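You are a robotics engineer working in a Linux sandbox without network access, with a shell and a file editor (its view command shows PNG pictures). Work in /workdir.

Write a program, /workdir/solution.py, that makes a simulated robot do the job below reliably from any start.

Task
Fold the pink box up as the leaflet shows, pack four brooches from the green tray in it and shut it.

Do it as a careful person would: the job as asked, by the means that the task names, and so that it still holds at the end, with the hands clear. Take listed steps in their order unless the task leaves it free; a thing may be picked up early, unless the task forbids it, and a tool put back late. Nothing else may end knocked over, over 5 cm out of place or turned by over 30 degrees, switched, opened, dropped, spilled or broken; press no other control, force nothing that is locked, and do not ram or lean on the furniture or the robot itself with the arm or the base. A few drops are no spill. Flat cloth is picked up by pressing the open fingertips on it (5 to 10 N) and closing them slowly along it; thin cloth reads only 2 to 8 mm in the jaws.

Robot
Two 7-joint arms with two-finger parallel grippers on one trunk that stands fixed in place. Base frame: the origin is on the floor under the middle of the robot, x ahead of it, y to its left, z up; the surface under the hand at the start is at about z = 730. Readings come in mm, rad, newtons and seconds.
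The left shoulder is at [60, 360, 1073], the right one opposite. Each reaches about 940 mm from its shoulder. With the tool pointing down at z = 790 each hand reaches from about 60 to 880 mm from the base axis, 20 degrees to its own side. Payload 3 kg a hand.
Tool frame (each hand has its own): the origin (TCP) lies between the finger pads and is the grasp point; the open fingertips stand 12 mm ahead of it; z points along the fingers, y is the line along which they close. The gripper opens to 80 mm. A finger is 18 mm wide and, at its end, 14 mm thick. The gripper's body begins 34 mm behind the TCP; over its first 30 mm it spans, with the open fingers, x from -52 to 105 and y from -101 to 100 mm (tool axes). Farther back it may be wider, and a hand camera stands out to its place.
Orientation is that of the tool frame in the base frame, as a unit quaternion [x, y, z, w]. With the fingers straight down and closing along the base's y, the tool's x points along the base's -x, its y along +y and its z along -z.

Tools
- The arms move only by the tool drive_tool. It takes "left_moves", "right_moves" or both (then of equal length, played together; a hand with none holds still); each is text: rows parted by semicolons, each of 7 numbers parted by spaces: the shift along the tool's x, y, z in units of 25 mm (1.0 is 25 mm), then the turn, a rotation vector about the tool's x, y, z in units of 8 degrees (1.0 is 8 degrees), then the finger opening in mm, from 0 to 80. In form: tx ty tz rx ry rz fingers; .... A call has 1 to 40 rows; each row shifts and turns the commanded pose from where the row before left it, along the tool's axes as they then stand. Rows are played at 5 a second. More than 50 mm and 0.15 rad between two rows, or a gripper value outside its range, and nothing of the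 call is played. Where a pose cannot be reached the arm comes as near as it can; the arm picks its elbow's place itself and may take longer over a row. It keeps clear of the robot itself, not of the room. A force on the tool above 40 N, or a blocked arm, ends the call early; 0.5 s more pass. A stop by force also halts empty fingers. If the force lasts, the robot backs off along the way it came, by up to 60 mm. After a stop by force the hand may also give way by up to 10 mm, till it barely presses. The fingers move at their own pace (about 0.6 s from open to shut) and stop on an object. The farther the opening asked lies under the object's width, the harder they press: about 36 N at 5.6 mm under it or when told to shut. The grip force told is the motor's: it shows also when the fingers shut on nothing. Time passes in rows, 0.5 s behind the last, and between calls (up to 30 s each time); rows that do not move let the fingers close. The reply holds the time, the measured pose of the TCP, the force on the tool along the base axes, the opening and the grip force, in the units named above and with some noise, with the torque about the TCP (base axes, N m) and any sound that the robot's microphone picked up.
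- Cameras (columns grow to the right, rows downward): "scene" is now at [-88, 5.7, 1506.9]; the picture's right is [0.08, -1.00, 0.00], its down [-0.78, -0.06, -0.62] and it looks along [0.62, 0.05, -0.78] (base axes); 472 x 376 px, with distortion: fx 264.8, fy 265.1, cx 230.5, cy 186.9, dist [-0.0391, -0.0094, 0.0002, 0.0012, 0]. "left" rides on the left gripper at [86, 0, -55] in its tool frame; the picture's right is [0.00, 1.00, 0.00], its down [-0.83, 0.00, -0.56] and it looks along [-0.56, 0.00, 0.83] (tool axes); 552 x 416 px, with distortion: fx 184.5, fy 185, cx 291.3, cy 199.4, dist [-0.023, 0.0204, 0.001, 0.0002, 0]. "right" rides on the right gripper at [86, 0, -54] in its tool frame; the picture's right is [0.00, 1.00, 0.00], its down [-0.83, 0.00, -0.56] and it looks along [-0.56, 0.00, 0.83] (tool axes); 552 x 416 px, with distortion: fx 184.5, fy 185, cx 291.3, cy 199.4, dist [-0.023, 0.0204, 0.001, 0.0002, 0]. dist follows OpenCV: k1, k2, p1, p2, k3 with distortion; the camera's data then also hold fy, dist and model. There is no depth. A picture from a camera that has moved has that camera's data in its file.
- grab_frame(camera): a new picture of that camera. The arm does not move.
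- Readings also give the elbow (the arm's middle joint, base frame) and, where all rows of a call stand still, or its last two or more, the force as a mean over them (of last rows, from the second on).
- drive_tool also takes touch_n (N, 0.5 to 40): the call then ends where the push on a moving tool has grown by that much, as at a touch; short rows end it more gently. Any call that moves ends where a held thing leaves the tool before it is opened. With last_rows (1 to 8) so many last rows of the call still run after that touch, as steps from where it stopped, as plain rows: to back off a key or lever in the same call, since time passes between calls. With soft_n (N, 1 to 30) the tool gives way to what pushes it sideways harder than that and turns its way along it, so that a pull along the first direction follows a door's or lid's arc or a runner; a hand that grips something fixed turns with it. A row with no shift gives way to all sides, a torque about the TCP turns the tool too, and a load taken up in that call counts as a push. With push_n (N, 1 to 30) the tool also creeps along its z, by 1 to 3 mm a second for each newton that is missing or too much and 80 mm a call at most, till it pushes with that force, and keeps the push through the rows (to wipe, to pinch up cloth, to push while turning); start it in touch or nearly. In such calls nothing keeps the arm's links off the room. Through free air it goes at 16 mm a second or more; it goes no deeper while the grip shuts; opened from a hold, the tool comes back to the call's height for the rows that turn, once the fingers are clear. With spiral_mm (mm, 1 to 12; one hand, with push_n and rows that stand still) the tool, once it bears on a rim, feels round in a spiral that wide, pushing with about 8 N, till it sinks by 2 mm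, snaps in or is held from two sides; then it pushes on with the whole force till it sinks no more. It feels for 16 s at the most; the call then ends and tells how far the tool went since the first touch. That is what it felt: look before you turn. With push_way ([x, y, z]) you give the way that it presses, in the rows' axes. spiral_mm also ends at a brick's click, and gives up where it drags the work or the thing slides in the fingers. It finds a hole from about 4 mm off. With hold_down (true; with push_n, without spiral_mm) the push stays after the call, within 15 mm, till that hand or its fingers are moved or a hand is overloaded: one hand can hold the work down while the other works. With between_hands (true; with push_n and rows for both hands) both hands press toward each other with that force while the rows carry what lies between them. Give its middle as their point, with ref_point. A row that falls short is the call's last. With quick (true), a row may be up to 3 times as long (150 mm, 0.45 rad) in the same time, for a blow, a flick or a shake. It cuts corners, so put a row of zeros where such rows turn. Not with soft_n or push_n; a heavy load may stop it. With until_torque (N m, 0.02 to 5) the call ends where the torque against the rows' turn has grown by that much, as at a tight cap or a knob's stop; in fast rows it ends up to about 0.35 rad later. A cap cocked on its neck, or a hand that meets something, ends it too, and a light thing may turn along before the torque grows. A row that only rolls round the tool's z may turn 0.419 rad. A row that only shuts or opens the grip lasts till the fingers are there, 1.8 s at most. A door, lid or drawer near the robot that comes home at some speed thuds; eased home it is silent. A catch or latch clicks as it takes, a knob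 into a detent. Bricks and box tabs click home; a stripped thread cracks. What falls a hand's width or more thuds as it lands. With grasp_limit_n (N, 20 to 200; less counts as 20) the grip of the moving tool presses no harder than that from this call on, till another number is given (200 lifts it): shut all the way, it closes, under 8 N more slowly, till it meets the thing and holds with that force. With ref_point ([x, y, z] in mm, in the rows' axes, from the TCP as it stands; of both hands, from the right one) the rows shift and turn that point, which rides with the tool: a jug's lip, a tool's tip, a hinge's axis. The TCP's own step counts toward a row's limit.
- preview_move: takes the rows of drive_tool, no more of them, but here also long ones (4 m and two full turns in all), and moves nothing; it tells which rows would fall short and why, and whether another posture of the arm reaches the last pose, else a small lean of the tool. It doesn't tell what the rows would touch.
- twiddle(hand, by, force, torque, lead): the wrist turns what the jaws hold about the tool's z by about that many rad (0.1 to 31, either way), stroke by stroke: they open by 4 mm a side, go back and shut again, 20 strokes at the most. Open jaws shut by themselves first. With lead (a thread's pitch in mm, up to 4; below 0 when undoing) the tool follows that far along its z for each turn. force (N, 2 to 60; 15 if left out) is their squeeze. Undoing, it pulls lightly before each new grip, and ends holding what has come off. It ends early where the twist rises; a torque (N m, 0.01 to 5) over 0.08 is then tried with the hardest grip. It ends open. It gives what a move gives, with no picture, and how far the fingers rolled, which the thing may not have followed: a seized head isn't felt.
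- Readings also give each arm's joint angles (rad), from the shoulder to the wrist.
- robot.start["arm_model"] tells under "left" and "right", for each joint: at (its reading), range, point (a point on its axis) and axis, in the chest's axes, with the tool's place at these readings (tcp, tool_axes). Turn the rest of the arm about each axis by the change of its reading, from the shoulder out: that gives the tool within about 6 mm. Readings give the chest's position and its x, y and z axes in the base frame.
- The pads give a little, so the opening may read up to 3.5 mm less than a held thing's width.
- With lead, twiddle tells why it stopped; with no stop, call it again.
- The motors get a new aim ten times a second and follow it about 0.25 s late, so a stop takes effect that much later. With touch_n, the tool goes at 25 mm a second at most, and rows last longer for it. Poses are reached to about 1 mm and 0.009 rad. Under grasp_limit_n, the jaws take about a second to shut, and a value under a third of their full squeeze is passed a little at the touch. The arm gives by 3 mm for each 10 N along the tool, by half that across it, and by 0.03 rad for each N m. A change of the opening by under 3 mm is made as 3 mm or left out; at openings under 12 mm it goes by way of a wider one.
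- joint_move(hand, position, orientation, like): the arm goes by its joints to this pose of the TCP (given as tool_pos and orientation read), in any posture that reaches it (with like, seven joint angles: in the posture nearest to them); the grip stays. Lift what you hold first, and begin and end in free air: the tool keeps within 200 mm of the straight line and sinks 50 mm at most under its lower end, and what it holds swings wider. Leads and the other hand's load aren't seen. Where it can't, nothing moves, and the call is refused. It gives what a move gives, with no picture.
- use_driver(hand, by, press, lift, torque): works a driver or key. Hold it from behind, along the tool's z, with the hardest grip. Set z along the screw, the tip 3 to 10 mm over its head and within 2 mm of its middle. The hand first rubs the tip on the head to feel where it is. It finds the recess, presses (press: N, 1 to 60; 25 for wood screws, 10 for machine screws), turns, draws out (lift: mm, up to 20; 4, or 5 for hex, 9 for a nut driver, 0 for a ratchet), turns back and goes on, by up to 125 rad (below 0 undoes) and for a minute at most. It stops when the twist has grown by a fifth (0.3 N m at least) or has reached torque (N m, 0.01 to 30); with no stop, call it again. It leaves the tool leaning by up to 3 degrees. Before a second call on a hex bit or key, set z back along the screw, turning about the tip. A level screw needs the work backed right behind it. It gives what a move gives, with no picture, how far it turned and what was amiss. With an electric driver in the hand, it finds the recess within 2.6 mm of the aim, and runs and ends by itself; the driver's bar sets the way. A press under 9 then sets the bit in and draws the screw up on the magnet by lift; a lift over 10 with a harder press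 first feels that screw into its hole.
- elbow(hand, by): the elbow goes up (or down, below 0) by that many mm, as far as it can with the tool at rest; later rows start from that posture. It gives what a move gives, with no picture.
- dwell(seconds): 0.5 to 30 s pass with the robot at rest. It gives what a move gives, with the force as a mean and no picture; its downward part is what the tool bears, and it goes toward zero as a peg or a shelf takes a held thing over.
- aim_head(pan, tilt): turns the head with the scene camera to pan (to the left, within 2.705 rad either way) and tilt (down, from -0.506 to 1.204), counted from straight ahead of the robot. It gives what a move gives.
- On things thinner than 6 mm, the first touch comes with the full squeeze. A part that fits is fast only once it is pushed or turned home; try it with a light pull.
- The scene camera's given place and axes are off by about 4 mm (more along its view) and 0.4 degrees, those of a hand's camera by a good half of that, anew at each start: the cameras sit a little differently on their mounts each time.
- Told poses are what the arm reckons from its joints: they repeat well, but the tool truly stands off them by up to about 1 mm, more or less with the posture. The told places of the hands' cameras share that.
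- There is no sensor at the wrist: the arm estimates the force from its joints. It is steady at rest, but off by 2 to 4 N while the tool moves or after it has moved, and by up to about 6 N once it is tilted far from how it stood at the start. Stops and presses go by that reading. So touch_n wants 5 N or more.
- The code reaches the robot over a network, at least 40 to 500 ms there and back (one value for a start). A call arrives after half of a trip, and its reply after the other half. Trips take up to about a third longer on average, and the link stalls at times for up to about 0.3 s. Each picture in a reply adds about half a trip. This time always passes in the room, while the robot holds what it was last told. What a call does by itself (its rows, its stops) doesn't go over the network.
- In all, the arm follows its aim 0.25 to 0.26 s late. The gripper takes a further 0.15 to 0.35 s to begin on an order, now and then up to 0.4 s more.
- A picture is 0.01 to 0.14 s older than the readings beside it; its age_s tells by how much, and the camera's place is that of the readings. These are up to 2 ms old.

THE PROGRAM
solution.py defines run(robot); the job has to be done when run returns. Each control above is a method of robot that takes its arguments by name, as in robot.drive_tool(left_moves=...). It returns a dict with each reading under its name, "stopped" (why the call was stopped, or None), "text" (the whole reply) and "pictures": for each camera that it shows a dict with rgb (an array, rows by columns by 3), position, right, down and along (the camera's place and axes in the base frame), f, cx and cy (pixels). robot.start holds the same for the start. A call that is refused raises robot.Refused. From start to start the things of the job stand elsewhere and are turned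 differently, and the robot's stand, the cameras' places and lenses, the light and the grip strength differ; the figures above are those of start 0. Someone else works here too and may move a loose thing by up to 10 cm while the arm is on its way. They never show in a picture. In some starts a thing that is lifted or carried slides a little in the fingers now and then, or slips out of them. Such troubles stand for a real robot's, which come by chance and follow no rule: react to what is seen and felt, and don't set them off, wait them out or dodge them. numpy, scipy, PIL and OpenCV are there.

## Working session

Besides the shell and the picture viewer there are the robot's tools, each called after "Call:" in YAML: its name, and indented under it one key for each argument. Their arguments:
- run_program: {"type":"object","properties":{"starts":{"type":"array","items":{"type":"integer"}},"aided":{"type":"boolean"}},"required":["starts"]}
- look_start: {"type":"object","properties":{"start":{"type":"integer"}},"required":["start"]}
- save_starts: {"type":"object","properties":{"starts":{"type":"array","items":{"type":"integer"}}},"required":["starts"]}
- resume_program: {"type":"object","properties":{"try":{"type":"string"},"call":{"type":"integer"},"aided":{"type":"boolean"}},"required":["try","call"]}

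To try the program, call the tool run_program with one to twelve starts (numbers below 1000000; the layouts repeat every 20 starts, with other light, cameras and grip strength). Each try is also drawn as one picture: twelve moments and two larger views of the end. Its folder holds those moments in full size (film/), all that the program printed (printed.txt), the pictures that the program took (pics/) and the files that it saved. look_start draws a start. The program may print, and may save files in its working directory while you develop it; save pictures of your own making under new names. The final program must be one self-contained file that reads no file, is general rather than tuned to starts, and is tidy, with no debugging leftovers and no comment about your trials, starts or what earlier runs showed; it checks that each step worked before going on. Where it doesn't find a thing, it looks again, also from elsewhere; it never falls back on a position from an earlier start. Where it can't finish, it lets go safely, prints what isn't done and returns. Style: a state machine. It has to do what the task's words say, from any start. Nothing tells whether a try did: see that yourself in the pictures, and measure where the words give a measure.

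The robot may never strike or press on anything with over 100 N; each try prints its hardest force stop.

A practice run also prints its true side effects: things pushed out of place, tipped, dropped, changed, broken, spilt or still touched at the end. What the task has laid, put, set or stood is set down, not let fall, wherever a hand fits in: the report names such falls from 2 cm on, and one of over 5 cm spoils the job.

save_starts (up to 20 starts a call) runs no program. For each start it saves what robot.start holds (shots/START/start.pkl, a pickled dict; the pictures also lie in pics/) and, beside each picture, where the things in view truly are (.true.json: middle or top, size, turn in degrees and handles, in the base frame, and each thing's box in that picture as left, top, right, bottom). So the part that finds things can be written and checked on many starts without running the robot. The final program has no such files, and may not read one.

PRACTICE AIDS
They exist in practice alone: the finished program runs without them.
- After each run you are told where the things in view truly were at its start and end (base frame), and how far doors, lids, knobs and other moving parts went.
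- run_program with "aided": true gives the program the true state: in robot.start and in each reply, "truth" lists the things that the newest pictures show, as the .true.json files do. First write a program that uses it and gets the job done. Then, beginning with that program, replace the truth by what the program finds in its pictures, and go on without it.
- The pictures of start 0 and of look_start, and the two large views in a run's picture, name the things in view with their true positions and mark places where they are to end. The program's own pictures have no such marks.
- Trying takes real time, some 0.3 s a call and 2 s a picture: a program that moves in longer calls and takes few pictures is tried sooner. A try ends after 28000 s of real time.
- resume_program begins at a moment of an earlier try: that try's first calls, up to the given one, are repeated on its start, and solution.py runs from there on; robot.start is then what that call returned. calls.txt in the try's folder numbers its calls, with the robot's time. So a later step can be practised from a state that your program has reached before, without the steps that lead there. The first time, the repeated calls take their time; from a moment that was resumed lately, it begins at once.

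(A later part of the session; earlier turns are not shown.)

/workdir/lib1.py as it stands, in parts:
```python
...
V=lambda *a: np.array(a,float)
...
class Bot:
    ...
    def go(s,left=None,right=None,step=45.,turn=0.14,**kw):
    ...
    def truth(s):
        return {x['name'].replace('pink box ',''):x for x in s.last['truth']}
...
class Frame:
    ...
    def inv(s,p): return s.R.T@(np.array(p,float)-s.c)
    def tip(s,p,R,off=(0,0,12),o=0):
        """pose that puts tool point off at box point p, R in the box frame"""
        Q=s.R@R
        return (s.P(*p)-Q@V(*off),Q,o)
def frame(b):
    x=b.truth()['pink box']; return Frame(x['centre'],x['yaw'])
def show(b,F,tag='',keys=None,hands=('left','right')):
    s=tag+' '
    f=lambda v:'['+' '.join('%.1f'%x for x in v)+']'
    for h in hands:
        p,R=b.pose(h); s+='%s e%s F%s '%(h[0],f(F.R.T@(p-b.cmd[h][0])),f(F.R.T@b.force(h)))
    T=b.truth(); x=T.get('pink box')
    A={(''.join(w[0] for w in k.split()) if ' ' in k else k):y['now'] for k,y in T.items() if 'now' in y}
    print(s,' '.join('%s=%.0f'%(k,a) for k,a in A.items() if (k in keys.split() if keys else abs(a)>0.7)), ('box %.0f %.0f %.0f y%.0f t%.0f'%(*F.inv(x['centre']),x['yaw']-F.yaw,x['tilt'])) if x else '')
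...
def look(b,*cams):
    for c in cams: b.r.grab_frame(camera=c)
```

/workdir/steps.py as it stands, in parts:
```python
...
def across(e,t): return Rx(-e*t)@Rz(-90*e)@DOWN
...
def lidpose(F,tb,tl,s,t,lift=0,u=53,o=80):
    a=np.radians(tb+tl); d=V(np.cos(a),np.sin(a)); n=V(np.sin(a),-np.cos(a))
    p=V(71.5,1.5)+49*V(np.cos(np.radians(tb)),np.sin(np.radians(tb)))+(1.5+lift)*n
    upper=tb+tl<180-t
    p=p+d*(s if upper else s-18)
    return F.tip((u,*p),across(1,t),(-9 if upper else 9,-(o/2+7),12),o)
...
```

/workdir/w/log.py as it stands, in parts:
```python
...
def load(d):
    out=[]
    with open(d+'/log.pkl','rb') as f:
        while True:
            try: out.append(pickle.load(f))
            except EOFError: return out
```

```bash
cd /workdir; cat tools.py; ls w; cat w/p.sh; cat w/log.py; cat w/geom.py; cat w/arm.py; ls runs | tail -5
```

```text
import numpy as np, cv2, json
def load(p):
    c=json.load(open(p+'.json')); 
    for k in ('position','right','down','along','dist'): c[k]=np.array(c[k],float)
    c['rgb']=cv2.imread(p+'.png')[:,:,::-1].copy(); return c
def project(c,P):
    d=np.asarray(P,float)-c['position']
    z=d@c['along']; x=d@c['right']/z; y=d@c['down']/z
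    k1,k2,p1,p2,k3=c['dist']; r2=x*x+y*y
    g=1+k1*r2+k2*r2*r2+k3*r2**3
    u=x*g+2*p1*x*y+p2*(r2+2*x*x); v=y*g+p1*(r2+2*y*y)+2*p2*x*y
    return np.stack([c['f']*u+c['cx'],c['fy']*v+c['cy']],-1)
def ortho(c,cen,yaw,xr,yr,z,s):
    a=np.radians(yaw); X,Y=np.meshgrid(np.arange(xr[0],xr[1],1/s),np.arange(yr[1],yr[0],-1/s))
    P=np.stack([cen[0]+X*np.cos(a)-Y*np.sin(a),cen[1]+X*np.sin(a)+Y*np.cos(a),np.full_like(X,z)],-1)
    uv=project(c,P).astype(np.float32)
    return cv2.remap(c['rgb'],uv[...,0],uv[...,1],cv2.INTER_CUBIC)
all0.png
all1.png
arm.py
geom.py
hand.py
l003.png
l005.png
lay.py
log.py
maps.py
o.png
o2.png
p.sh
s0.png
#!/bin/bash
cat $(ls -d /workdir/runs/* | tail -${2:-1} | head -1)/printed.txt | cut -c1-${1:-250}
import pickle,sys,glob
def load(d):
    out=[]
    with open(d+'/log.pkl','rb') as f:
        while True:
            try: out.append(pickle.load(f))
            except EOFError: return out
import numpy as np
from scipy.spatial import cKDTree
def loft(levels,step=4):
    P=[]
    zs=[l[0] for l in levels]
    for z in np.arange(zs[0],zs[-1]+0.01,step):
        x0,x1,y0,y1=[np.interp(z,zs,[l[i] for l in levels]) for i in (1,2,3,4)]
        xs=np.linspace(x0,x1,int((x1-x0)/step)+2); ys=np.linspace(y0,y1,int((y1-y0)/step)+2)
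        if z==zs[0] or z+step>zs[-1]: P+=[(x,y,-z) for x in xs for y in ys]
        else: P+=[(x,y,-z) for x in xs for y in (y0,y1)]+[(x,y,-z) for x in (x0,x1) for y in ys]
    return np.array(P)
def parts(o):
    h=o/2
    th=np.linspace(0,2*np.pi,60)
    d={'f+':loft([(-12,-9,9,h,h+14),(34,-10,10,h,h+26)],3),'f-':loft([(-12,-9,9,-h-14,-h),(34,-10,10,-h-26,-h)],3),
       'body':loft([(34,-16,16,-88,88),(48,-22,22,-102,102),(85,-31,31,-102,102),(112,-31,31,-95,95)]),
       'cam':loft([(44,80,95,-18,18),(70,72,108,-18,18),(85,82,92,-18,18)]),
       'mount':np.array([(x,0,-np.interp(x,[25,85],[92,68])) for x in np.arange(25,85,4)]),
       'block':loft([(42,-52,-29,-15,15),(85,-52,-29,-15,15)]),
       'wrist':np.array([(45*np.cos(t),45*np.sin(t),-z) for t in th for z in np.arange(112,260,5)])}
    return d
def world(pose): 
    p,R,o=pose; return {k:P@R.T+p for k,P in parts(o).items()}
def gap(a,b):
    A,B=world(a),world(b); best=(1e9,)
    for k,P in A.items():
        T=cKDTree(P)
        for l,Q in B.items():
            d=T.query(Q)[0].min()
            if d<best[0]: best=(round(d,1),k,l)
    return best
def low(a):
    A=world(a); return {k:round(P[:,2].min()-730,1) for k,P in A.items() if k in('body','cam','block','f+','f-')}
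import numpy as np,pickle,sys
sys.path.insert(0,'/workdir/w')
from scipy.spatial.transform import Rotation as Rot
from scipy.spatial import cKDTree
import geom
M=pickle.load(open('/workdir/shots/17/start.pkl','rb'))['arm_model']
CH=np.array([0,0,1073.1])
def fk(h,q):
    m=M[h]; P=np.array(m['point'],float); A=np.array(m['axis'],float); A/=np.linalg.norm(A,axis=1)[:,None]
    t=np.array(m['tcp'],float); T=np.array(m['tool_axes'],float).T
    for i in range(7):
        R=Rot.from_rotvec(A[i]*(q[i]-m['at'][i])).as_matrix()
        P[i+1:]=(P[i+1:]-P[i])@R.T+P[i]; A[i+1:]=A[i+1:]@R.T; t=R@(t-P[i])+P[i]; T=R@T
    return P+CH,A,t+CH,T
def spheres(h,q):
    P,A,t,T=fk(h,q); s=1 if h=='right' else -1
    out=[]
    def cap(n,a,b,r):
        for k in np.linspace(0,1,max(2,int(np.linalg.norm(b-a)/15))): out.append((n,a+(b-a)*k,r))
    W=P[4]; ax5=A[4]*(1 if h=='right' else -1); y=A[5]*s
    cap('upper',P[1],P[2],62); cap('elbow',P[3]-60*A[3],P[3]+60*A[3],58)
    cap('fore',W-384*ax5,W-220*ax5,58)
    cap('beam',W-220*ax5+45*y,W-130*ax5+85*y,30);cap('beam',W-130*ax5+85*y,W+90*y,30)
    cap('house',W+20*y,W+82*y,48); cap('l6',W,W,50)
    z=T[:,2]; F=t-207*z
    cap('l6',W,F,46); cap('l7',F-35*z,F+70*z,46)
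    return out,(t,T)
def clear(ql,qr,ol=0,orr=0):
    L,pl=spheres('left',ql); R,pr=spheres('right',qr)
    def arr(S,p,o):
        W=geom.world((*p,o)); W.pop('wrist')
        n=[s[0] for s in S]; c=[s[1] for s in S]; r=[s[2] for s in S]
        for k,P in W.items():
            P=P[::5]; n+=[k]*len(P); c+=list(P); r+=[0]*len(P)
        return n,np.array(c),np.array(r)
    a,b=arr(L,pl,ol),arr(R,pr,orr)
    from scipy.spatial.distance import cdist
    D=cdist(a[1],b[1])-a[2][:,None]-b[2][None]
    i,j=np.unravel_index(D.argmin(),D.shape)
    return round(float(D[i,j])),a[0][i],b[0][j]
if __name__=='__main__':
    from log import load
    lim=float(sys.argv[2]) if len(sys.argv)>2 else 30
    for i,(r,c) in enumerate(load(sys.argv[1])):
        g=clear(r['left_joint angles'],r['right_joint angles'],r['left_opening'],r['right_opening'])
        if g[0]<lim or r['stopped']: print(i,r['t'],g,np.round(r['left_tool_pos']),np.round(r['right_tool_pos']),(r['stopped'] or '')[:60])
034_start17
035_start17
036_start17
037_start17
038_start17
```

```bash
cd /workdir; ls runs/038_start17 runs/038_start17/film; cat runs/038_start17/printed.txt | tail -30 | cut -c1-200; tail -22 runs/038_start17/calls.txt | cut -c1-150; cat shots/17/pics/000_scene.true.json | python3 -c "
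import json,sys
for x in json.load(sys.stdin): print({k:v for k,v in x.items() if k!='box'})" | cut -c1-400
```

```text
runs/038_start17:
calls.txt
film
film.png
log.pkl
printed.txt
solution.py

runs/038_start17/film:
00_178s.png
01_188s.png
02_199s.png
03_210s.png
04_221s.png
05_233s.png
06_260s.png
07_274s.png
08_293s.png
09_311s.png
10_329s.png
11_336s.png
z 12 l e[1.2 0.2 1.5] F[0.8 1.0 3.3]  llw=164 rlw=87 box 2 1 2 y-1 t0
rel  llw=87 rlw=87 box 2 1 2 y-1 t0
z 1.2 [-1.7  3.6  9.8]
  real 0.7
  hinge -0.9 pre 3.1
56 l e[-0.1 2.2 1.1] F[-0.6 10.6 1.6]  lf=52 box 0 0 2 y-1 t0
out l e[-0.5 -0.4 0.2] F[-0.5 3.5 -0.6]  lf=22 box 0 0 2 y-1 t0
72 l e[-0.0 1.3 1.3] F[0.8 7.1 3.9]  lf=70 box 0 0 2 y-2 t0
b l e[0.5 -1.2 0.5] F[2.3 3.3 2.4]  lf=151 box 0 0 2 y-2 t0
z 16 l e[0.4 -0.3 0.6] F[0.7 0.3 4.4]  lf=166 box 0 0 2 y-2 t0
z 12 l e[0.4 -0.8 1.9] F[-1.2 0.3 5.8]  lf=172 box 0 0 2 y-2 t0
z 8 l e[0.4 -0.9 5.6] F[-4.8 -0.6 16.2]  lf=172 box 0 0 2 y-2 t0
z 4 l e[0.4 -0.9 9.4] F[-8.0 -1.6 27.5]  lf=172 box 0 0 2 y-2 t0
rel  lf=97 box 0 0 2 y-2 t0
end l e[0.1 -1.0 -0.2] F[0.9 0.2 -0.7] r e[0.0 0.8 1.8] F[0.2 -1.7 0.7]  wt=86 iw=94 fw=89 rfe=90 rs=90 ls=90 lf=97 rbe=89 lbe=91 box -1 -0 2 y-2 t0
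pinch o9.5 l e[-0.4 0.5 0.3] F[0.2 0.4 0.6] r e[-0.0 -0.5 -0.3] F[0.5 0.3 1.2]  lf=97 box 1 0 2 y0 t0
tipped l e[-0.5 0.5 0.4] F[0.2 1.3 0.5] r e[-0.3 -0.2 -0.1] F[-0.1 -0.1 0.3]  lf=97 box 0 -3 19 y0 t14
under l e[0.4 0.3 0.3] F[1.1 1.9 1.1] r e[0.0 -0.3 -0.1] F[-0.2 -0.1 0.1]  lf=97 lid=-0 box 1 -3 19 y0 t14
down l e[0.3 0.6 0.1] F[0.8 2.7 0.6] r e[-0.5 -1.0 -0.1] F[-0.0 -1.5 0.1]  lf=97 lid=7 box 1 -1 3 y0 t1
g 32 l e[-0.5 0.5 0.9] F[0.5 3.2 -1.5] r e[-0.4 -1.0 -0.1] F[0.1 -2.1 0.3]  lf=97 lid=14 box 1 -1 3 y0 t1
g 52 l e[-0.2 1.0 0.1] F[0.5 3.2 -1.7] r e[-0.4 -0.8 -0.1] F[0.6 -1.2 -0.4]  lf=97 lid=12 box 1 -1 3 y0 t1
g 72 l e[-0.4 0.8 -0.1] F[0.2 3.4 -0.4] r e[-0.4 -0.8 0.1] F[0.3 -1.6 -0.1]  lf=97 lid=11 box 1 0 4 y0 t2
at 100 120 l e[0.0 0.9 -0.1] F[-0.3 2.8 -0.2] r e[-0.3 -0.9 0.0] F[0.2 -1.8 -0.3]  lid=10 lf=97 box 1 0 4 y0 t2
at 92 90 l e[0.2 1.4 0.5] F[1.2 1.8 0.5] r e[-0.3 -0.9 0.1] F[0.2 -1.7 -0.3]  lid=7 bw=71 box 1 -1 4 y0 t2
at 84 65 l e[0.1 1.4 0.0] F[0.4 2.5 0.5] r e[-0.4 -0.9 0.1] F[0.1 -2.0 -0.4]  bw=75 lid=3 box 1 -1 4 y0 t1
at 78 60 l e[0.2 1.8 0.4] F[1.1 3.3 0.3] r e[-0.4 -1.0 0.0] F[0.3 -2.6 -0.4]  bw=80 lid=3 box 1 -1 3 y0 t1
at 73 58 l e[0.2 1.6 0.5] F[0.5 4.3 -0.6] r e[-0.4 -0.9 -0.1] F[0.3 -2.4 -0.5]  bw=85 lid=2 box 1 -1 3 y0 t1
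at 70 58 l e[0.2 1.6 -0.2] F[-0.3 4.3 -1.1] r e[-0.4 -1.1 -0.1] F[0.1 -2.6 -0.4]  bw=89 lid=2 box 1 -1 3 y0 t1
rel l e[-0.3 1.1 0.2] F[1.4 0.2 -1.3] r e[-0.4 -0.8 -0.1] F[0.3 -0.8 -0.1]  lf=97 lid=0 box 1 -1 2 y0 t0
free l e[-0.1 0.9 0.0] F[1.4 0.4 -1.4] r e[-0.7 -1.1 -0.3] F[1.0 -0.3 -0.8]  lf=97 lid=0 box 1 -1 1 y0 t0
150 300.0 s drive_tool
151 301.0 s drive_tool
152 301.9 s drive_tool
153 304.7 s drive_tool
154 307.6 s drive_tool
155 311.4 s drive_tool
156 312.5 s drive_tool
157 314.3 s drive_tool
158 316.2 s drive_tool
159 317.6 s drive_tool
160 319.6 s drive_tool
161 321.1 s drive_tool
162 322.7 s drive_tool
163 324.2 s drive_tool
164 325.8 s drive_tool
165 327.2 s drive_tool
166 328.5 s drive_tool
167 329.3 s drive_tool
168 330.1 s drive_tool
169 330.9 s drive_tool
170 334.1 s drive_tool
171 336.3 s drive_toolTraceback (most recent call last):
  File "<string>", line 3, in <module>
    for x in json.load(sys.stdin): print({k:v for k,v in x.items() if k!='box'})
                                                         ^^^^^^^
AttributeError: 'str' object has no attribute 'items'
```

View /workdir/start0/pics/000_scene.png

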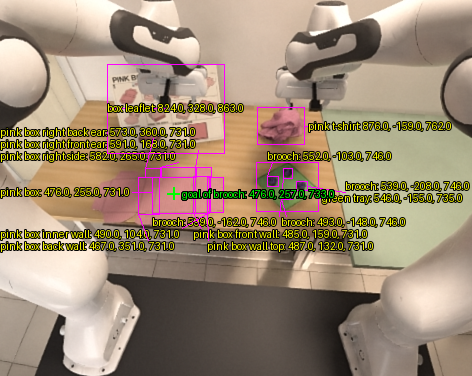

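View /workdir/runs/038_start17/film.png

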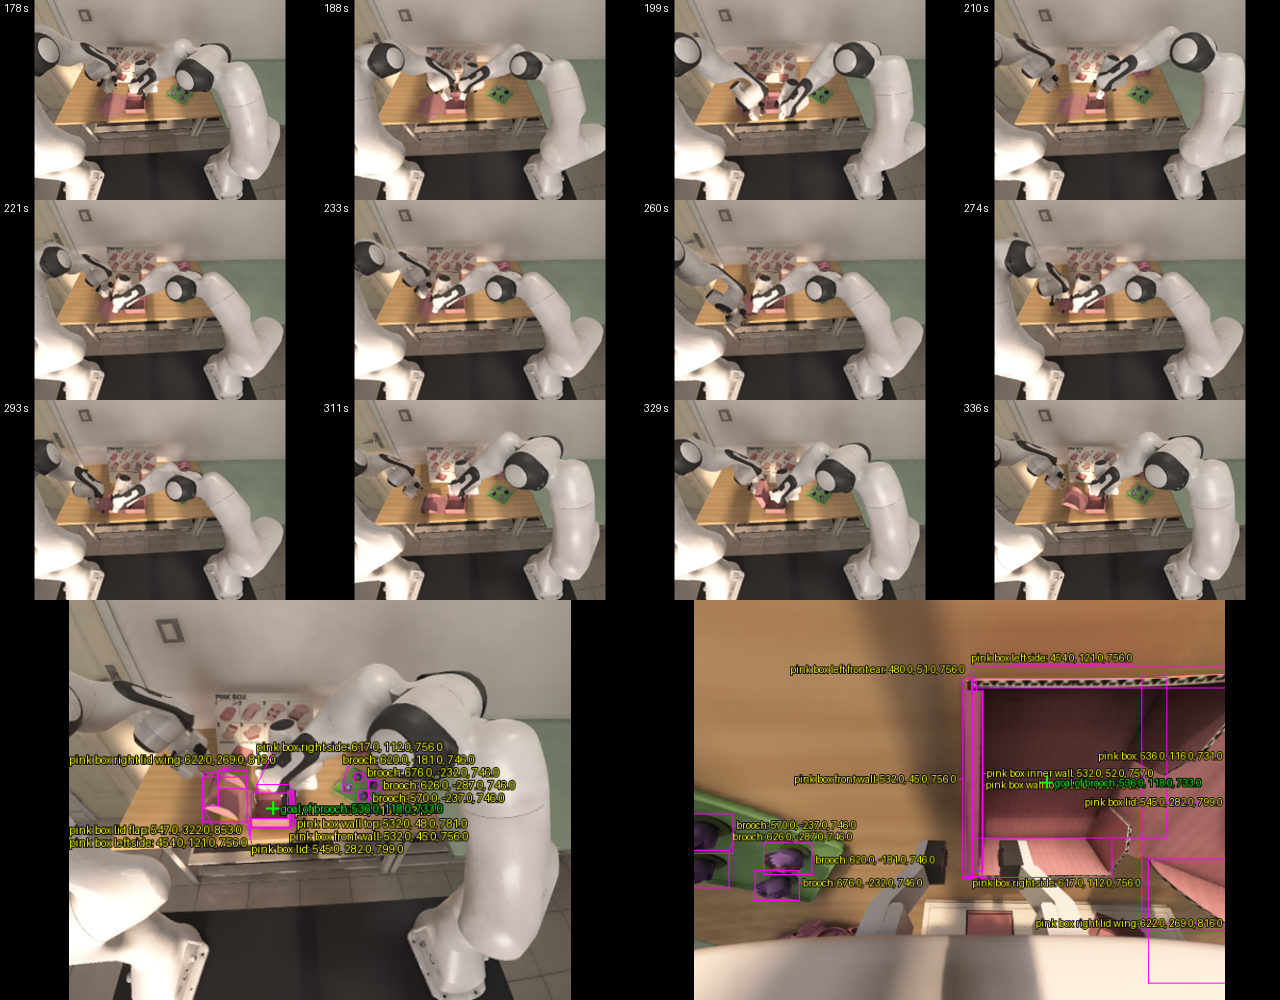

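```bash
cd /workdir; python3 - <<'E'
import sys; sys.path.insert(0,'w')
from log import load
L=load('runs/038_start17')
for x in L[-1][0]['truth']: print({k:v for k,v in x.items() if k!='box'})
print(L[-1][0]['text'])
E
```

```text
{'name': 'pink box', 'centre': [536.0, 116.0, 731.0], 'size': [163.0, 143.0, 3.0], 'yaw': -3.0, 'tilt': 0, 'foot_top_z': [730.0, 733.0]}
{'name': 'brooch', 'centre': [626.0, -287.0, 746.0], 'size': [37.0, 37.0, 24.0], 'yaw': 38.0, 'tilt': 0, 'foot_top_z': [734.0, 758.0]}
{'name': 'pink box inside', 'top': [536.0, 118.0, 733.0], 'size': [136.0, 106.0], 'yaw': -3.0}
{'name': 'brooch', 'centre': [676.0, -232.0, 746.0], 'size': [37.0, 37.0, 24.0], 'yaw': -42.0, 'tilt': 0, 'foot_top_z': [734.0, 758.0]}
{'name': 'brooch', 'centre': [570.0, -237.0, 746.0], 'size': [37.0, 37.0, 24.0], 'yaw': 78.0, 'tilt': 0, 'foot_top_z': [734.0, 758.0]}
{'name': 'brooch', 'centre': [620.0, -181.0, 746.0], 'size': [37.0, 37.0, 24.0], 'yaw': -2.0, 'tilt': 0, 'foot_top_z': [734.0, 758.0]}
{'name': 'pink box wall top', 'centre': [532.0, 48.0, 781.0], 'moves': 'turns', 'axis': [-1.0, 0.06, 0.0], 'pivot': [532.0, 44.0, 780.0], 'now': 84.8, 'shut_open': [90.0, 0.0]}
{'name': 'pink box inner wall', 'centre': [532.0, 52.0, 757.0], 'handles': [[532.0, 52.0, 741.0]], 'moves': 'turns', 'axis': [-1.0, 0.06, 0.0], 'pivot': [532.0, 51.0, 781.0], 'now': 94.3, 'shut_open': [90.0, 0.0]}
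{'name': 'pink box front wall', 'centre': [532.0, 45.0, 756.0], 'moves': 'turns', 'axis': [-1.0, 0.06, 0.0], 'pivot': [532.0, 45.0, 732.0], 'now': 89.4, 'shut_open': [90.0, 0.0]}
{'name': 'pink box right front ear', 'centre': [584.0, 45.0, 756.0], 'handles': [[561.0, 46.0, 752.0]], 'moves': 'turns', 'axis': [-0.01, 0.0, -1.0], 'pivot': [613.0, 44.0, 757.0], 'now': 89.6, 'shut_open': [90.0, 0.0]}
{'name': 'pink box right lid wing', 'centre': [622.0, 269.0, 816.0], 'handles': [[623.0, 269.0, 834.0]], 'moves': 'turns', 'axis': [-0.05, -0.81, -0.59], 'pivot': [622.0, 277.0, 799.0], 'now': 86.9, 'shut_open': [90.0, 0.0]}
{'name': 'pink box lid flap', 'centre': [547.0, 322.0, 853.0], 'handles': [[547.0, 313.0, 862.0]], 'moves': 'turns', 'axis': [1.0, -0.06, 0.0], 'pivot': [548.0, 335.0, 838.0], 'now': 96.6, 'shut_open': [90.0, 0.0]}
{'name': 'pink box left side', 'centre': [454.0, 121.0, 756.0], 'moves': 'turns', 'axis': [0.06, 1.0, 0.0], 'pivot': [454.0, 121.0, 731.0], 'now': 89.6, 'shut_open': [90.0, 0.0]}
{'name': 'pink box right side', 'centre': [617.0, 112.0, 756.0], 'moves': 'turns', 'axis': [-0.06, -1.0, 0.0], 'pivot': [617.0, 112.0, 731.0], 'now': 89.6, 'shut_open': [90.0, 0.0]}
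{'name': 'pink box lid', 'centre': [545.0, 282.0, 799.0], 'moves': 'turns', 'axis': [1.0, -0.06, 0.0], 'pivot': [542.0, 228.0, 760.0], 'now': 0.3, 'shut_open': [90.0, 0.0]}
{'name': 'pink box left back ear', 'centre': [485.0, 187.0, 756.0], 'handles': [[506.0, 185.0, 746.0]], 'moves': 'turns', 'axis': [0.01, 0.0, -1.0], 'pivot': [458.0, 189.0, 757.0], 'now': 91.0, 'shut_open': [90.0, 0.0]}
t: 336.3
left_tool_pos: [647.6, 356.1, 865.9]
left_orientation: [0.701, 0.665, -0.187, 0.178]
left_contact_force: [1.4, 0.3, -1.4]
left_moment: [-0.22, 0.09, -0.15]
left_opening: 79.8
left_grip_force: 0.0
left_joint angles: [-0.567, 0.52, 0.487, 2.011, 0.394, 0.798, -2.046]
left_elbow: [267.1, 445.8, 1311.0]
right_tool_pos: [530.7, 48.0, 823.7]
right_orientation: [0.027, 1.0, 0.002, -0.002]
right_contact_force: [1.0, -0.4, -0.8]
right_moment: [0.12, 0.07, 0.11]
right_opening: 30.4
right_grip_force: 0.1
right_joint angles: [0.742, 0.579, -0.028, 1.932, 0.037, 0.63, 0.744]
right_elbow: [240.0, -198.2, 1291.9]
right joints allow a turn about the tool's z of: [1.92, -5.061]
chest position: [0.3, -0.0, 1072.9]
chest axes: [[1.0, 0.0, -0.0001], [0.0, 1.0, 0.0], [0.0001, 0.0, 1.0]]
head pan, tilt: [-0.061, 0.866]
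stops so far: 1, the hardest at 40 N
```

```bash
cd /workdir; cat > main.py <<'E'
def run(robot):
    b=Bot(robot); F=frame(b); print(F.c,F.yaw); K='bw lid lf rlw llw'
    def C(v,z,t=30): return F.tip((100,v,z),across(1,t),(-9,0,12),80)
    def A(r,g,t=30): return C(71.5+r*np.cos(np.radians(g)),1.5+r*np.sin(np.radians(g)),t)
    def hold(z): return F.tip((-50,-70,z),across(-1,28),(9,-47,12),80)
    b.go(left=[C(260,110),A(165,28)],right=[hold(120),hold(62)])
    b.go(right=[hold(45)],step=3); show(b,F,'hold',keys=K)
    b.go(left=[A(np.interp(g,[12,60,80],[168,158,155]),g) for g in np.arange(32,81,4)]); show(b,F,'g80',keys=K)
    for tl in range(5,66,10):
        b.go(left=[lidpose(F,88,t,115,30) for t in (tl-5,tl)],step=10); show(b,F,'tl %d'%tl,keys=K)
    look(b,'right','scene')
    for tl in range(68,78,3):
        b.go(left=[lidpose(F,88,tl,115,30)],step=10); show(b,F,'tl %d'%tl,keys=K)
    look(b,'right')
    b.go(right=[hold(60),F.tip((-50,-130,90),across(-1,28),(9,-47,12),80)],step=10); show(b,F,'away',keys=K)
    for tl in range(80,93,3):
        b.go(left=[lidpose(F,89,tl,115,30)],step=10); show(b,F,'tl %d'%tl,keys=K)
    look(b,'right')
    b.go(left=[lidpose(F,89,90,115,30,lift=l) for l in (2,5,10,20,40,80)],step=10); show(b,F,'rel',keys=K)
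E
cat lib1.py steps.py main.py > solution.py
```

```text
(no output)
```

Call:
resume_program:
  try: "runs/038_start17"
  call: 171
  aided: true

```text
start 17: the program ran to its end; ended at 366 s after 25 calls; force stops 0; side effects: brooch box lid is still touched; picture: runs/039_start17/film.png
truly, at the start (base frame, mm): pink box middle [526.0, 114.0, 731.0], turned -5.0 degrees; brooch middle [626.0, -287.0, 746.0], turned 38.0 degrees; pink box inside top [526.0, 115.0, 733.0], turned -5.0 degrees; brooch middle [676.0, -232.0, 746.0], turned -42.0 degrees; brooch middle [570.0, -237.0, 746.0], turned 78.0 degrees; brooch middle [620.0, -181.0, 746.0], turned -2.0 degrees; green tray middle [623.0, -234.0, 735.0], turned 138.0 degrees; pink box right side middle [631.0, 104.0, 731.0], turned to -0.0 degrees (shut 90.0, open 0.0); box leaflet middle [878.0, 152.0, 863.0], turned -95.0 degrees; pink box right back ear middle [640.0, 199.0, 731.0], turned to 0.0 degrees (shut 90.0, open 0.0); pink box right front ear middle [622.0, 7.0, 731.0], turned to -0.0 degrees (shut 90.0, open 0.0); pink box back wall middle [534.0, 210.0, 731.0], turned to -0.0 degrees (shut 90.0, open 0.0); pink box right lid wing middle [638.0, 294.0, 731.0], turned to 0.0 degrees (shut 90.0, open 0.0); pink box front wall middle [517.0, 18.0, 731.0], turned to -0.0 degrees (shut 90.0, open 0.0); pink box wall top middle [514.0, -10.0, 731.0], turned to -0.0 degrees (shut 90.0, open 0.0); pink box lid middle [543.0, 300.0, 731.0], turned to 0.0 degrees (shut 90.0, open 0.0)
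truly, at the end (base frame, mm): pink box middle [539.0, 94.0, 731.0], turned -15.0 degrees; brooch middle [626.0, -287.0, 746.0], turned 38.0 degrees; pink box inside top [539.0, 95.0, 733.0], turned -15.0 degrees; brooch middle [676.0, -232.0, 746.0], turned -42.0 degrees; brooch middle [570.0, -237.0, 746.0], turned 78.0 degrees; brooch middle [620.0, -181.0, 746.0], turned -2.0 degrees; pink box right lid wing middle [620.0, 93.0, 816.0], turned to 87.1 degrees (shut 90.0, open 0.0); pink box lid flap middle [533.0, 72.0, 858.0], turned to 96.5 degrees (shut 90.0, open 0.0); pink box wall top middle [521.0, 28.0, 781.0], turned to 84.9 degrees (shut 90.0, open 0.0); pink box lid middle [549.0, 129.0, 827.0], turned to 58.1 degrees (shut 90.0, open 0.0); pink box front wall middle [520.0, 24.0, 756.0], turned to 89.4 degrees (shut 90.0, open 0.0); pink box inner wall middle [522.0, 31.0, 757.0], turned to 94.2 degrees (shut 90.0, open 0.0); pink box right side middle [618.0, 72.0, 756.0], turned to 89.5 degrees (shut 90.0, open 0.0); pink box right back ear middle [610.0, 146.0, 756.0], turned to 88.7 degrees (shut 90.0, open 0.0); pink box left lid wing middle [469.0, 135.0, 816.0], turned to 86.7 degrees (shut 90.0, open 0.0); pink box left side middle [460.0, 115.0, 756.0], turned to 89.5 degrees (shut 90.0, open 0.0)
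truly, parts that move: pink box right side turns from 90 (shut) to 0 (open) degrees: -0 at the start, -0 to 89.8 on the way, 89.5 at the end; pink box right back ear turns from 90 (shut) to 0 (open) degrees: 0 at the start, 0 to 172 on the way, 88.7 at the end; pink box right front ear turns from 90 (shut) to 0 (open) degrees: -0 at the start, -0 to 90 on the way, 89.6 at the end; pink box back wall turns from 90 (shut) to 0 (open) degrees: -0 at the start, -0.1 to 90.5 on the way, 90.5 at the end; pink box right lid wing turns from 90 (shut) to 0 (open) degrees: 0 at the start, 0 to 166.9 on the way, 87.1 at the end; pink box front wall turns from 90 (shut) to 0 (open) degrees: -0 at the start, -0 to 90.5 on the way, 89.4 at the end; pink box wall top turns from 90 (shut) to 0 (open) degrees: -0 at the start, -0 to 85.9 on the way, 84.9 at the end; pink box lid turns from 90 (shut) to 0 (open) degrees: 0 at the start, -0.2 to 90.3 on the way, 58.1 at the end
[536. 116. 730.] -3.0
hold l e[0.2 -0.6 0.6] F[0.6 0.9 -0.5] r e[0.6 1.7 6.3] F[-2.1 -1.7 13.6]  rlw=87 lf=97 lid=0 box 0 0 1 y0 t0
g80 l e[-0.4 0.3 0.6] F[-0.1 2.4 -0.3] r e[0.7 0.9 6.4] F[-2.1 -1.9 14.3]  rlw=87 lf=97 lid=5 box 0 0 2 y0 t1
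tl 5 l e[0.1 -0.3 0.4] F[1.4 2.2 0.6] r e[0.7 0.9 6.4] F[-1.8 -1.6 13.5]  rlw=87 lf=97 lid=6 llw=86 box 0 0 2 y0 t1
tl 15 l e[-0.2 -0.2 0.9] F[0.4 2.5 -0.7] r e[0.8 0.7 6.4] F[-1.6 -1.8 13.4]  rlw=87 lf=97 lid=10 llw=86 box 0 0 3 y0 t1
tl 25 l e[-0.3 -0.6 1.1] F[-0.2 3.7 0.6] r e[0.9 0.8 6.2] F[-1.9 -2.4 13.3]  rlw=87 llw=86 lf=97 lid=20 box 0 0 3 y0 t1
tl 35 l e[-0.2 -0.6 1.6] F[1.6 2.7 1.1] r e[0.9 0.8 6.2] F[-1.9 -2.4 13.2]  rlw=87 llw=86 lf=97 lid=30 box 1 0 3 y0 t2
tl 45 l e[0.0 0.1 1.5] F[0.6 1.1 0.2] r e[1.0 1.0 6.2] F[-1.7 -1.7 13.4]  rlw=87 llw=86 lid=41 lf=97 box 1 0 3 y0 t1
tl 55 l e[-0.1 0.6 0.9] F[0.1 2.3 1.1] r e[1.1 1.0 6.2] F[-1.7 -1.6 13.2]  rlw=87 llw=87 lid=51 lf=97 box 1 0 2 y0 t1
tl 65 l e[0.3 0.6 1.9] F[0.1 3.7 1.1] r e[1.1 1.0 6.2] F[-1.5 -2.0 13.6]  rlw=88 llw=88 lf=97 lid=61 box 1 0 2 y-1 t1
tl 68 l e[0.7 1.2 4.3] F[-0.1 5.9 7.6] r e[1.2 1.0 6.2] F[-1.6 -2.6 13.8]  rlw=88 llw=88 lf=98 lid=62 box 2 -1 1 y-1 t0
tl 71 l e[1.1 1.8 6.3] F[0.2 5.0 11.3] r e[1.2 1.0 6.2] F[-1.2 -1.6 13.1]  rlw=88 llw=88 lf=103 lid=63 box 2 -1 1 y-1 t0
tl 74 l e[0.4 -0.1 2.2] F[1.1 1.3 3.7] r e[1.2 1.0 6.3] F[-1.7 -2.0 13.4]  rlw=88 llw=88 lf=113 lid=70 box 2 -1 1 y-1 t0
tl 77 l e[0.3 0.2 1.8] F[1.0 0.4 3.1] r e[1.2 1.0 6.3] F[-1.2 -2.2 13.0]  rlw=88 llw=88 lf=115 lid=73 box 2 -1 1 y-1 t0
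away l e[0.3 -0.2 1.6] F[0.4 0.0 1.8] r e[-0.1 0.3 -0.2] F[0.9 -0.7 -0.7]  rlw=88 lid=73 lf=98 llw=88 box 2 0 1 y-3 t0
tl 80 l e[0.2 -0.1 1.2] F[0.3 0.8 2.2] r e[0.1 0.5 -0.3] F[1.0 -0.6 -0.7]  rlw=88 lid=78 lf=98 llw=88 box 2 0 1 y-3 t0
tl 83 l e[0.3 -0.4 1.5] F[-0.8 0.6 2.3] r e[0.1 0.4 -0.3] F[1.0 -0.6 -0.7]  rlw=88 lid=80 lf=97 llw=88 box 3 -1 1 y-3 t0
tl 86 l e[0.3 0.4 1.0] F[-0.5 1.7 1.0] r e[0.2 0.4 -0.3] F[1.1 -0.6 -0.7]  rlw=88 lid=84 lf=97 bw=90 box 2 0 1 y-3 t0
tl 89 l e[0.1 -0.3 1.2] F[0.7 0.8 1.6] r e[0.2 0.4 -0.3] F[1.1 -0.7 -0.7]  rlw=88 lid=87 lf=96 bw=90 box 3 -1 1 y-3 t0
tl 92 l e[-0.3 -0.4 0.9] F[0.3 2.5 1.0] r e[0.1 0.4 -0.3] F[0.9 -0.8 -0.6]  rlw=88 lid=90 lf=96 bw=90 box 3 -1 1 y-3 t0
rel l e[0.1 0.4 0.8] F[0.9 0.5 -0.7] r e[0.2 0.4 -0.3] F[1.2 -0.7 -0.7]  rlw=87 lf=96 lid=58 llw=87 box 4 -22 1 y-12 t0
```

```bash
cd /workdir; ls runs/039_start17/pics runs/039_start17/film; tail -28 runs/039_start17/calls.txt; python3 - <<'E'
import cv2,glob,numpy as np
fs=sorted(glob.glob('runs/039_start17/pics/*right.png'))[-3:]
print(fs)
cv2.imwrite('w/o.png',np.hstack([cv2.imread(f) for f in fs]))
E
```

```text
runs/039_start17/film:
00_178s.png
01_188s.png
02_210s.png
03_221s.png
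04_233s.png
05_246s.png
06_274s.png
07_293s.png
08_311s.png
09_329s.png
10_354s.png
11_366s.png

runs/039_start17/pics:
224_right.json
224_right.png
225_scene.json
225_scene.png
230_right.json
230_right.png
237_right.json
237_right.png
169 330.9 s drive_tool
170 334.1 s drive_tool
171 336.3 s drive_tool
172 339.6 s drive_tool
173 341.4 s drive_tool
174 344.6 s drive_tool
175 346.1 s drive_tool
176 347.5 s drive_tool
177 348.8 s drive_tool
178 350.2 s drive_tool
179 351.6 s drive_tool
180 352.9 s drive_tool
181 354.1 s drive_tool
182 354.2 s grab_frame
183 354.4 s grab_frame
184 355.2 s drive_tool
185 355.9 s drive_tool
186 356.7 s drive_tool
187 357.4 s drive_tool
188 357.5 s grab_frame
189 359.9 s drive_tool
190 360.6 s drive_tool
191 361.4 s drive_tool
192 362.2 s drive_tool
193 362.9 s drive_tool
194 363.7 s drive_tool
195 363.8 s grab_frame
196 366.4 s drive_tool
['runs/039_start17/pics/224_right.png', 'runs/039_start17/pics/230_right.png', 'runs/039_start17/pics/237_right.png']
```

View /workdir/w/o.png

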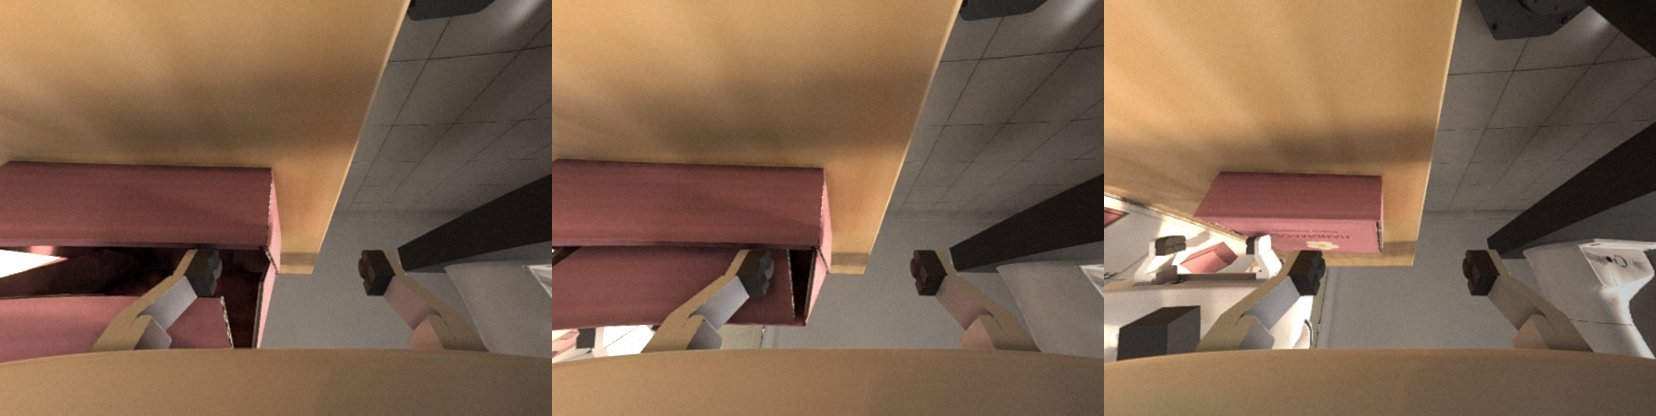

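```bash
cd /workdir; cat > main.py <<'E'
def run(robot):
    b=Bot(robot); F=frame(b); print(F.c,F.yaw); K='bw lid lf rlw llw'
    p,R=b.cmd['left']; print(F.inv(p+R@V(9,-47,12)))
    for dz in (2,4,6,8,10,12):
        b.go(left=[(p-V(0,0,dz),R,80)],step=2); show(b,F,'dz %d'%dz,keys=K,hands=['left'])
    print([ (k,x['now']) for k,x in b.truth().items() if 'now' in x])
    for dz in (4,0,-2,-4,-8,-12,-20):
        b.go(left=[(p-V(0,0,dz),R,80)],step=4); show(b,F,'dz %d'%dz,keys=K,hands=['left'])
E
cat lib1.py steps.py main.py > solution.py
```

```text
(no output)
```

Call:
resume_program:
  try: "runs/039_start17"
  call: 194
  aided: true

```text
start 17: the program ran to its end; ended at 374 s after 13 calls; force stops 0; side effects: brooch box lid is still touched; picture: runs/040_start17/film.png
truly, at the start (base frame, mm): pink box middle [526.0, 114.0, 731.0], turned -5.0 degrees; brooch middle [626.0, -287.0, 746.0], turned 38.0 degrees; pink box inside top [526.0, 115.0, 733.0], turned -5.0 degrees; brooch middle [676.0, -232.0, 746.0], turned -42.0 degrees; brooch middle [570.0, -237.0, 746.0], turned 78.0 degrees; brooch middle [620.0, -181.0, 746.0], turned -2.0 degrees; green tray middle [623.0, -234.0, 735.0], turned 138.0 degrees; pink box right side middle [631.0, 104.0, 731.0], turned to -0.0 degrees (shut 90.0, open 0.0); box leaflet middle [878.0, 152.0, 863.0], turned -95.0 degrees; pink box right back ear middle [640.0, 199.0, 731.0], turned to 0.0 degrees (shut 90.0, open 0.0); pink box right front ear middle [622.0, 7.0, 731.0], turned to -0.0 degrees (shut 90.0, open 0.0); pink box back wall middle [534.0, 210.0, 731.0], turned to -0.0 degrees (shut 90.0, open 0.0); pink box right lid wing middle [638.0, 294.0, 731.0], turned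 to 0.0 degrees (shut 90.0, open 0.0); pink box front wall middle [517.0, 18.0, 731.0], turned to -0.0 degrees (shut 90.0, open 0.0); pink box wall top middle [514.0, -10.0, 731.0], turned to -0.0 degrees (shut 90.0, open 0.0); pink box lid middle [543.0, 300.0, 731.0], turned to 0.0 degrees (shut 90.0, open 0.0)
truly, at the end (base frame, mm): pink box middle [539.0, 114.0, 731.0], turned -7.0 degrees; brooch middle [626.0, -287.0, 746.0], turned 38.0 degrees; brooch middle [676.0, -232.0, 746.0], turned -42.0 degrees; brooch middle [570.0, -237.0, 746.0], turned 78.0 degrees; brooch middle [620.0, -181.0, 746.0], turned -2.0 degrees; pink box right lid wing middle [617.0, 107.0, 776.0], turned to 87.7 degrees (shut 90.0, open 0.0); pink box right side middle [620.0, 104.0, 756.0], turned to 89.5 degrees (shut 90.0, open 0.0); pink box lid middle [540.0, 123.0, 794.0], turned to 82.0 degrees (shut 90.0, open 0.0); pink box lid flap middle [533.0, 57.0, 787.0], turned to 96.5 degrees (shut 90.0, open 0.0); pink box right back ear middle [601.0, 175.0, 756.0], turned to 89.3 degrees (shut 90.0, open 0.0); pink box wall top middle [531.0, 45.0, 781.0], turned to 84.9 degrees (shut 90.0, open 0.0); pink box inner wall middle [532.0, 49.0, 757.0], turned to 94.2 degrees (shut 90.0, open 0.0); pink box front wall middle [531.0, 42.0, 756.0], turned to 89.4 degrees (shut 90.0, open 0.0); pink box back wall middle [548.0, 186.0, 756.0], turned to 86.4 degrees (shut 90.0, open 0.0); pink box left lid wing middle [462.0, 125.0, 776.0], turned to 87.7 degrees (shut 90.0, open 0.0); pink box left side middle [458.0, 123.0, 756.0], turned to 89.6 degrees (shut 90.0, open 0.0)
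truly, parts that move: pink box right side turns from 90 (shut) to 0 (open) degrees: -0 at the start, -0 to 89.6 on the way, 89.5 at the end; pink box right back ear turns from 90 (shut) to 0 (open) degrees: 0 at the start, 0 to 90.1 on the way, 89.3 at the end; pink box right front ear turns from 90 (shut) to 0 (open) degrees: -0 at the start, -0 to -0 on the way, -0 at the end; pink box back wall turns from 90 (shut) to 0 (open) degrees: -0 at the start, -0 to 90.5 on the way, 86.4 at the end; pink box right lid wing turns from 90 (shut) to 0 (open) degrees: 0 at the start, 0 to 87.9 on the way, 87.7 at the end; pink box front wall turns from 90 (shut) to 0 (open) degrees: -0 at the start, -0 to 90.5 on the way, 89.4 at the end; pink box wall top turns from 90 (shut) to 0 (open) degrees: -0 at the start, -0 to 84.9 on the way, 84.9 at the end; pink box lid turns from 90 (shut) to 0 (open) degrees: 0 at the start, 0 to 92.5 on the way, 82 at the end
[539. 115. 730.] -6.0
[ 51.2 -21.4  51.1]
dz 2 l e[0.1 -0.1 0.2] F[-0.2 1.9 1.8]  rlw=88 lid=92 lf=96 bw=90 box 0 0 1 y0 t0
dz 4 l e[0.4 -0.1 0.8] F[-0.6 0.8 1.1]  rlw=88 lid=92 lf=96 bw=90 box 0 0 1 y0 t0
dz 6 l e[0.4 0.0 2.0] F[-1.1 0.7 4.7]  rlw=88 lid=92 lf=96 bw=90 box 0 0 1 y0 t0
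dz 8 l e[0.5 0.1 3.6] F[-2.1 0.7 8.8]  rlw=88 lid=92 lf=96 bw=90 box 0 0 1 y0 t0
dz 10 l e[0.9 -0.0 5.6] F[-2.8 0.8 11.6]  rlw=88 lid=92 lf=97 bw=90 box 0 0 1 y0 t0
dz 12 l e[1.0 -0.1 7.3] F[-3.5 0.9 15.6]  rlw=88 lid=92 lf=97 bw=90 box 0 0 1 y0 t0
[('right side', 89.5), ('right lid wing', 87.9), ('lid', 92.5), ('right back ear', 90.0), ('left front ear', 89.6), ('wall top', 84.9), ('lid flap', 96.7), ('inner wall', 94.2), ('front wall', 89.4), ('back wall', 90.5)]
dz 4 l e[0.3 -0.1 0.4] F[-1.6 1.1 0.4]  rlw=88 lid=92 lf=96 bw=90 box 0 0 1 y0 t0
dz 0 l e[0.6 0.1 0.6] F[-0.8 0.7 -0.1]  rlw=88 lid=90 lf=96 bw=90 box 0 0 1 y0 t0
dz -2 l e[0.7 0.3 0.9] F[-0.3 2.3 -0.7]  rlw=88 lid=90 lf=96 bw=90 box 0 0 1 y0 t0
dz -4 l e[0.7 0.5 0.7] F[0.1 2.5 -1.1]  rlw=88 lid=89 lf=96 bw=89 box 0 0 1 y0 t0
dz -8 l e[0.3 0.5 0.6] F[0.9 2.3 -1.2]  rlw=88 lid=87 lf=96 bw=88 box 0 0 1 y0 t0
dz -12 l e[0.7 0.5 1.1] F[0.5 2.5 0.3]  rlw=88 lid=85 lf=96 bw=88 box 0 0 1 y0 t0
dz -20 l e[0.1 0.6 0.4] F[-0.4 1.4 -0.4]  rlw=88 lid=82 lf=96 bw=86 box 0 -1 1 y-1 t0
```

```bash
cd /workdir; python3 - <<'E'
import sys; sys.path.insert(0,'w')
from log import load
import numpy as np
L=load('runs/038_start17')
for i,(r,c) in enumerate(L[:30]): print(i+82,r['t'],np.round(r['left_tool_pos']),np.round(r['right_tool_pos']),r['right_contact_force'])
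E
sed -n 82,104p runs/038_start17/calls.txt | tr '\n' ';'; head -30 runs/038_start17/printed.txt | cut -c1-160
```

```text
82 181.8 [599. 321. 881.] [535.  52. 872.] [0.3, -0.6, -0.1]
83 183.0 [616. 215. 832.] [617.  81. 821.] [-1.1, -1.5, 0.7]
84 184.3 [616. 216. 757.] [617.  81. 765.] [0.5, -0.3, -0.5]
85 185.7 [616. 216. 758.] [617.  81. 765.] [0.1, -0.1, -0.1]
86 188.1 [622. 161. 757.] [617.  81. 765.] [0.4, -0.7, -0.2]
87 189.4 [617. 161. 757.] [617.  81. 765.] [0.8, -0.2, 0.0]
88 192.2 [611. 209. 831.] [617.  81. 765.] [0.3, -0.4, -1.1]
89 194.6 [612. 208. 831.] [617.  81. 821.] [0.5, -0.7, -0.8]
90 195.9 [460. 219. 830.] [454.  83. 821.] [0.9, -0.9, -0.9]
91 197.3 [460. 218. 756.] [454.  84. 765.] [-0.6, -1.4, 0.0]
92 198.9 [459. 218. 757.] [454.  84. 765.] [-0.4, -1.0, 0.6]
93 201.2 [451. 164. 757.] [454.  84. 765.] [-1.2, -1.9, 0.4]
94 203.1 [458. 164. 757.] [453.  84. 765.] [-2.2, -0.3, 0.5]
95 205.9 [463. 212. 830.] [454.  84. 765.] [0.1, -0.9, 0.5]
96 208.2 [463. 211. 831.] [454.  84. 822.] [0.3, -0.9, -0.1]
97 209.8 [600. 381. 880.] [536.  92. 872.] [0.1, -0.3, 0.3]
98 211.9 [600. 381. 880.] [528. 270. 757.] [0.1, -1.5, 0.6]
99 213.7 [600. 381. 881.] [530. 270. 747.] [-2.5, -6.1, 14.2]
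100 215.4 [657. 327. 754.] [530. 270. 747.] [-3.4, -6.9, 15.3]
101 217.0 [657. 328. 748.] [530. 270. 747.] [-2.4, -5.8, 14.2]
102 218.4 [678. 328. 752.] [530. 270. 747.] [-2.7, -6.1, 14.8]
103 219.9 [678. 328. 746.] [530. 270. 747.] [-2.7, -6.2, 14.5]
104 220.9 [676. 327. 747.] [530. 270. 747.] [-2.7, -5.9, 14.3]
105 221.9 [673. 328. 746.] [530. 270. 747.] [-2.3, -6.2, 14.4]
106 222.6 [673. 328. 746.] [530. 270. 747.] [-2.7, -5.9, 14.6]
107 223.6 [672. 329. 747.] [530. 271. 747.] [-3.0, -5.7, 14.6]
108 224.3 [671. 329. 747.] [529. 271. 747.] [-3.5, -5.6, 15.0]
109 227.7 [656. 330. 777.] [529. 271. 747.] [-3.9, -5.3, 14.8]
110 230.7 [671. 327. 749.] [529. 271. 747.] [-4.0, -5.0, 14.6]
111 233.1 [646. 328. 772.] [529. 271. 747.] [-3.2, -3.5, 13.9]
82 181.8 s drive_tool;83 183.0 s drive_tool;84 184.3 s drive_tool;85 185.7 s drive_tool;86 188.1 s drive_tool;87 189.4 s drive_tool;88 192.2 s drive_tool;89 194.6 s drive_tool;90 195.9 s drive_tool;91 197.3 s drive_tool;92 198.9 s drive_tool;93 201.2 s drive_tool;94 203.1 s drive_tool;95 205.9 s drive_tool;96 208.2 s drive_tool;97 209.8 s drive_tool;98 211.9 s drive_tool;99 213.7 s drive_tool;100 215.4 s drive_tool;101 217.0 s drive_tool;102 218.4 s drive_tool;103 219.9 s drive_tool;104 220.9 s drive_tool;[536. 117. 730.] -1.0
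held  rbe=74 rs=89 lbe=74 box 0 0 2 y0 t0
130 l e[-0.4 -0.5 -0.1] F[1.5 3.0 -1.7]  rbe=147 rs=89 lbe=74 box 0 0 2 y0 t0
pinch 7.2 l e[0.0 -0.3 -0.1] F[1.3 3.2 -1.4]  rbe=172 rs=90 lbe=74 box 0 0 2 y0 t0
rel  rs=90 rbe=90 lbe=74 box 0 0 2 y0 t0
held  lbe=74 ls=89 rbe=90 box 1 0 2 y0 t0
130 l e[-0.2 -0.8 -0.3] F[0.4 3.1 0.8]  lbe=149 ls=89 rbe=90 rs=90 box 0 0 2 y0 t0
pinch 7.2 l e[0.8 -0.3 -0.3] F[0.9 1.9 0.7]  lbe=172 ls=90 rbe=90 box -0 1 2 y0 t0
rel  ls=90 lbe=91 rbe=90 box 0 0 2 y0 t0
hold l e[-1.1 -0.1 -0.2] F[1.4 0.7 0.8] r e[0.9 0.6 11.2] F[-2.4 -6.1 14.2]  lbe=91 rbe=90 ls=90 rs=90 iw=94 box 1 1 2 y0 t0
z 1.4 [-0.8 -0.4  6.7]
  real 0.7
  hinge 1.6 pre 3.6
56 l e[3.2 2.3 1.5] F[6.8 4.1 0.1]  rlw=50 llw=0 box 1 2 2 y0 t0
out l e[-0.2 -0.1 0.2] F[1.0 1.2 -0.4]  rlw=21 llw=0 box 1 2 2 y0 t0
72 l e[1.8 -0.2 2.2] F[6.1 -2.0 1.7]  rlw=67 llw=0 box 1 2 2 y0 t0
b l e[1.3 0.3 0.9] F[4.1 0.5 1.8]  rlw=148 llw=0 box 2 2 2 y1 t0
z 16 l e[0.7 0.3 0.2] F[2.2 1.7 1.2]  rlw=160 llw=0 box 2 2 2 y1 t0
z 12 l e[-0.7 0.3 -0.1] F[0.1 2.2 3.5]  rlw=167 llw=0 box 2 2 2 y1 t0
rel  rlw=87 llw=0 box 2 2 2 y1 t0
z 1.0 [-2.7  1.3 10.5]
  real -0.6
  hinge -3.2 pre 2.8
56 l e[-1.7 1.0 0.6] F[-7.2 0.7 1.7]  llw=48 rlw=87 box 3 1 2 y-1 t0
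out l e[0.2 0.4 -0.4] F[-2.0 1.2 0.4]  llw=20 rlw=87 box 3 1 2 y-1 t0
72 l e[-1.2 0.1 1.7] F[-7.8 1.8 5.9]  llw=66 rlw=87 box 3 1 2 y-1 t0
b l e[-0.8 -0.0 -0.2] F[-4.2 2.1 0.5]  llw=148 rlw=87 box 2 1 2 y-1 t0
z 16 l e[-0.1 -0.1 0.8] F[-4.0 0.7 3.6]  llw=159 rlw=87 box 2 1 2 y-1 t0
z 12 l e[1.2 0.2 1.5] F[0.8 1.0 3.3]  llw=164 rlw=87 box 2 1 2 y-1 t0
rel  llw=87 rlw=87 box 2 1 2 y-1 t0
```

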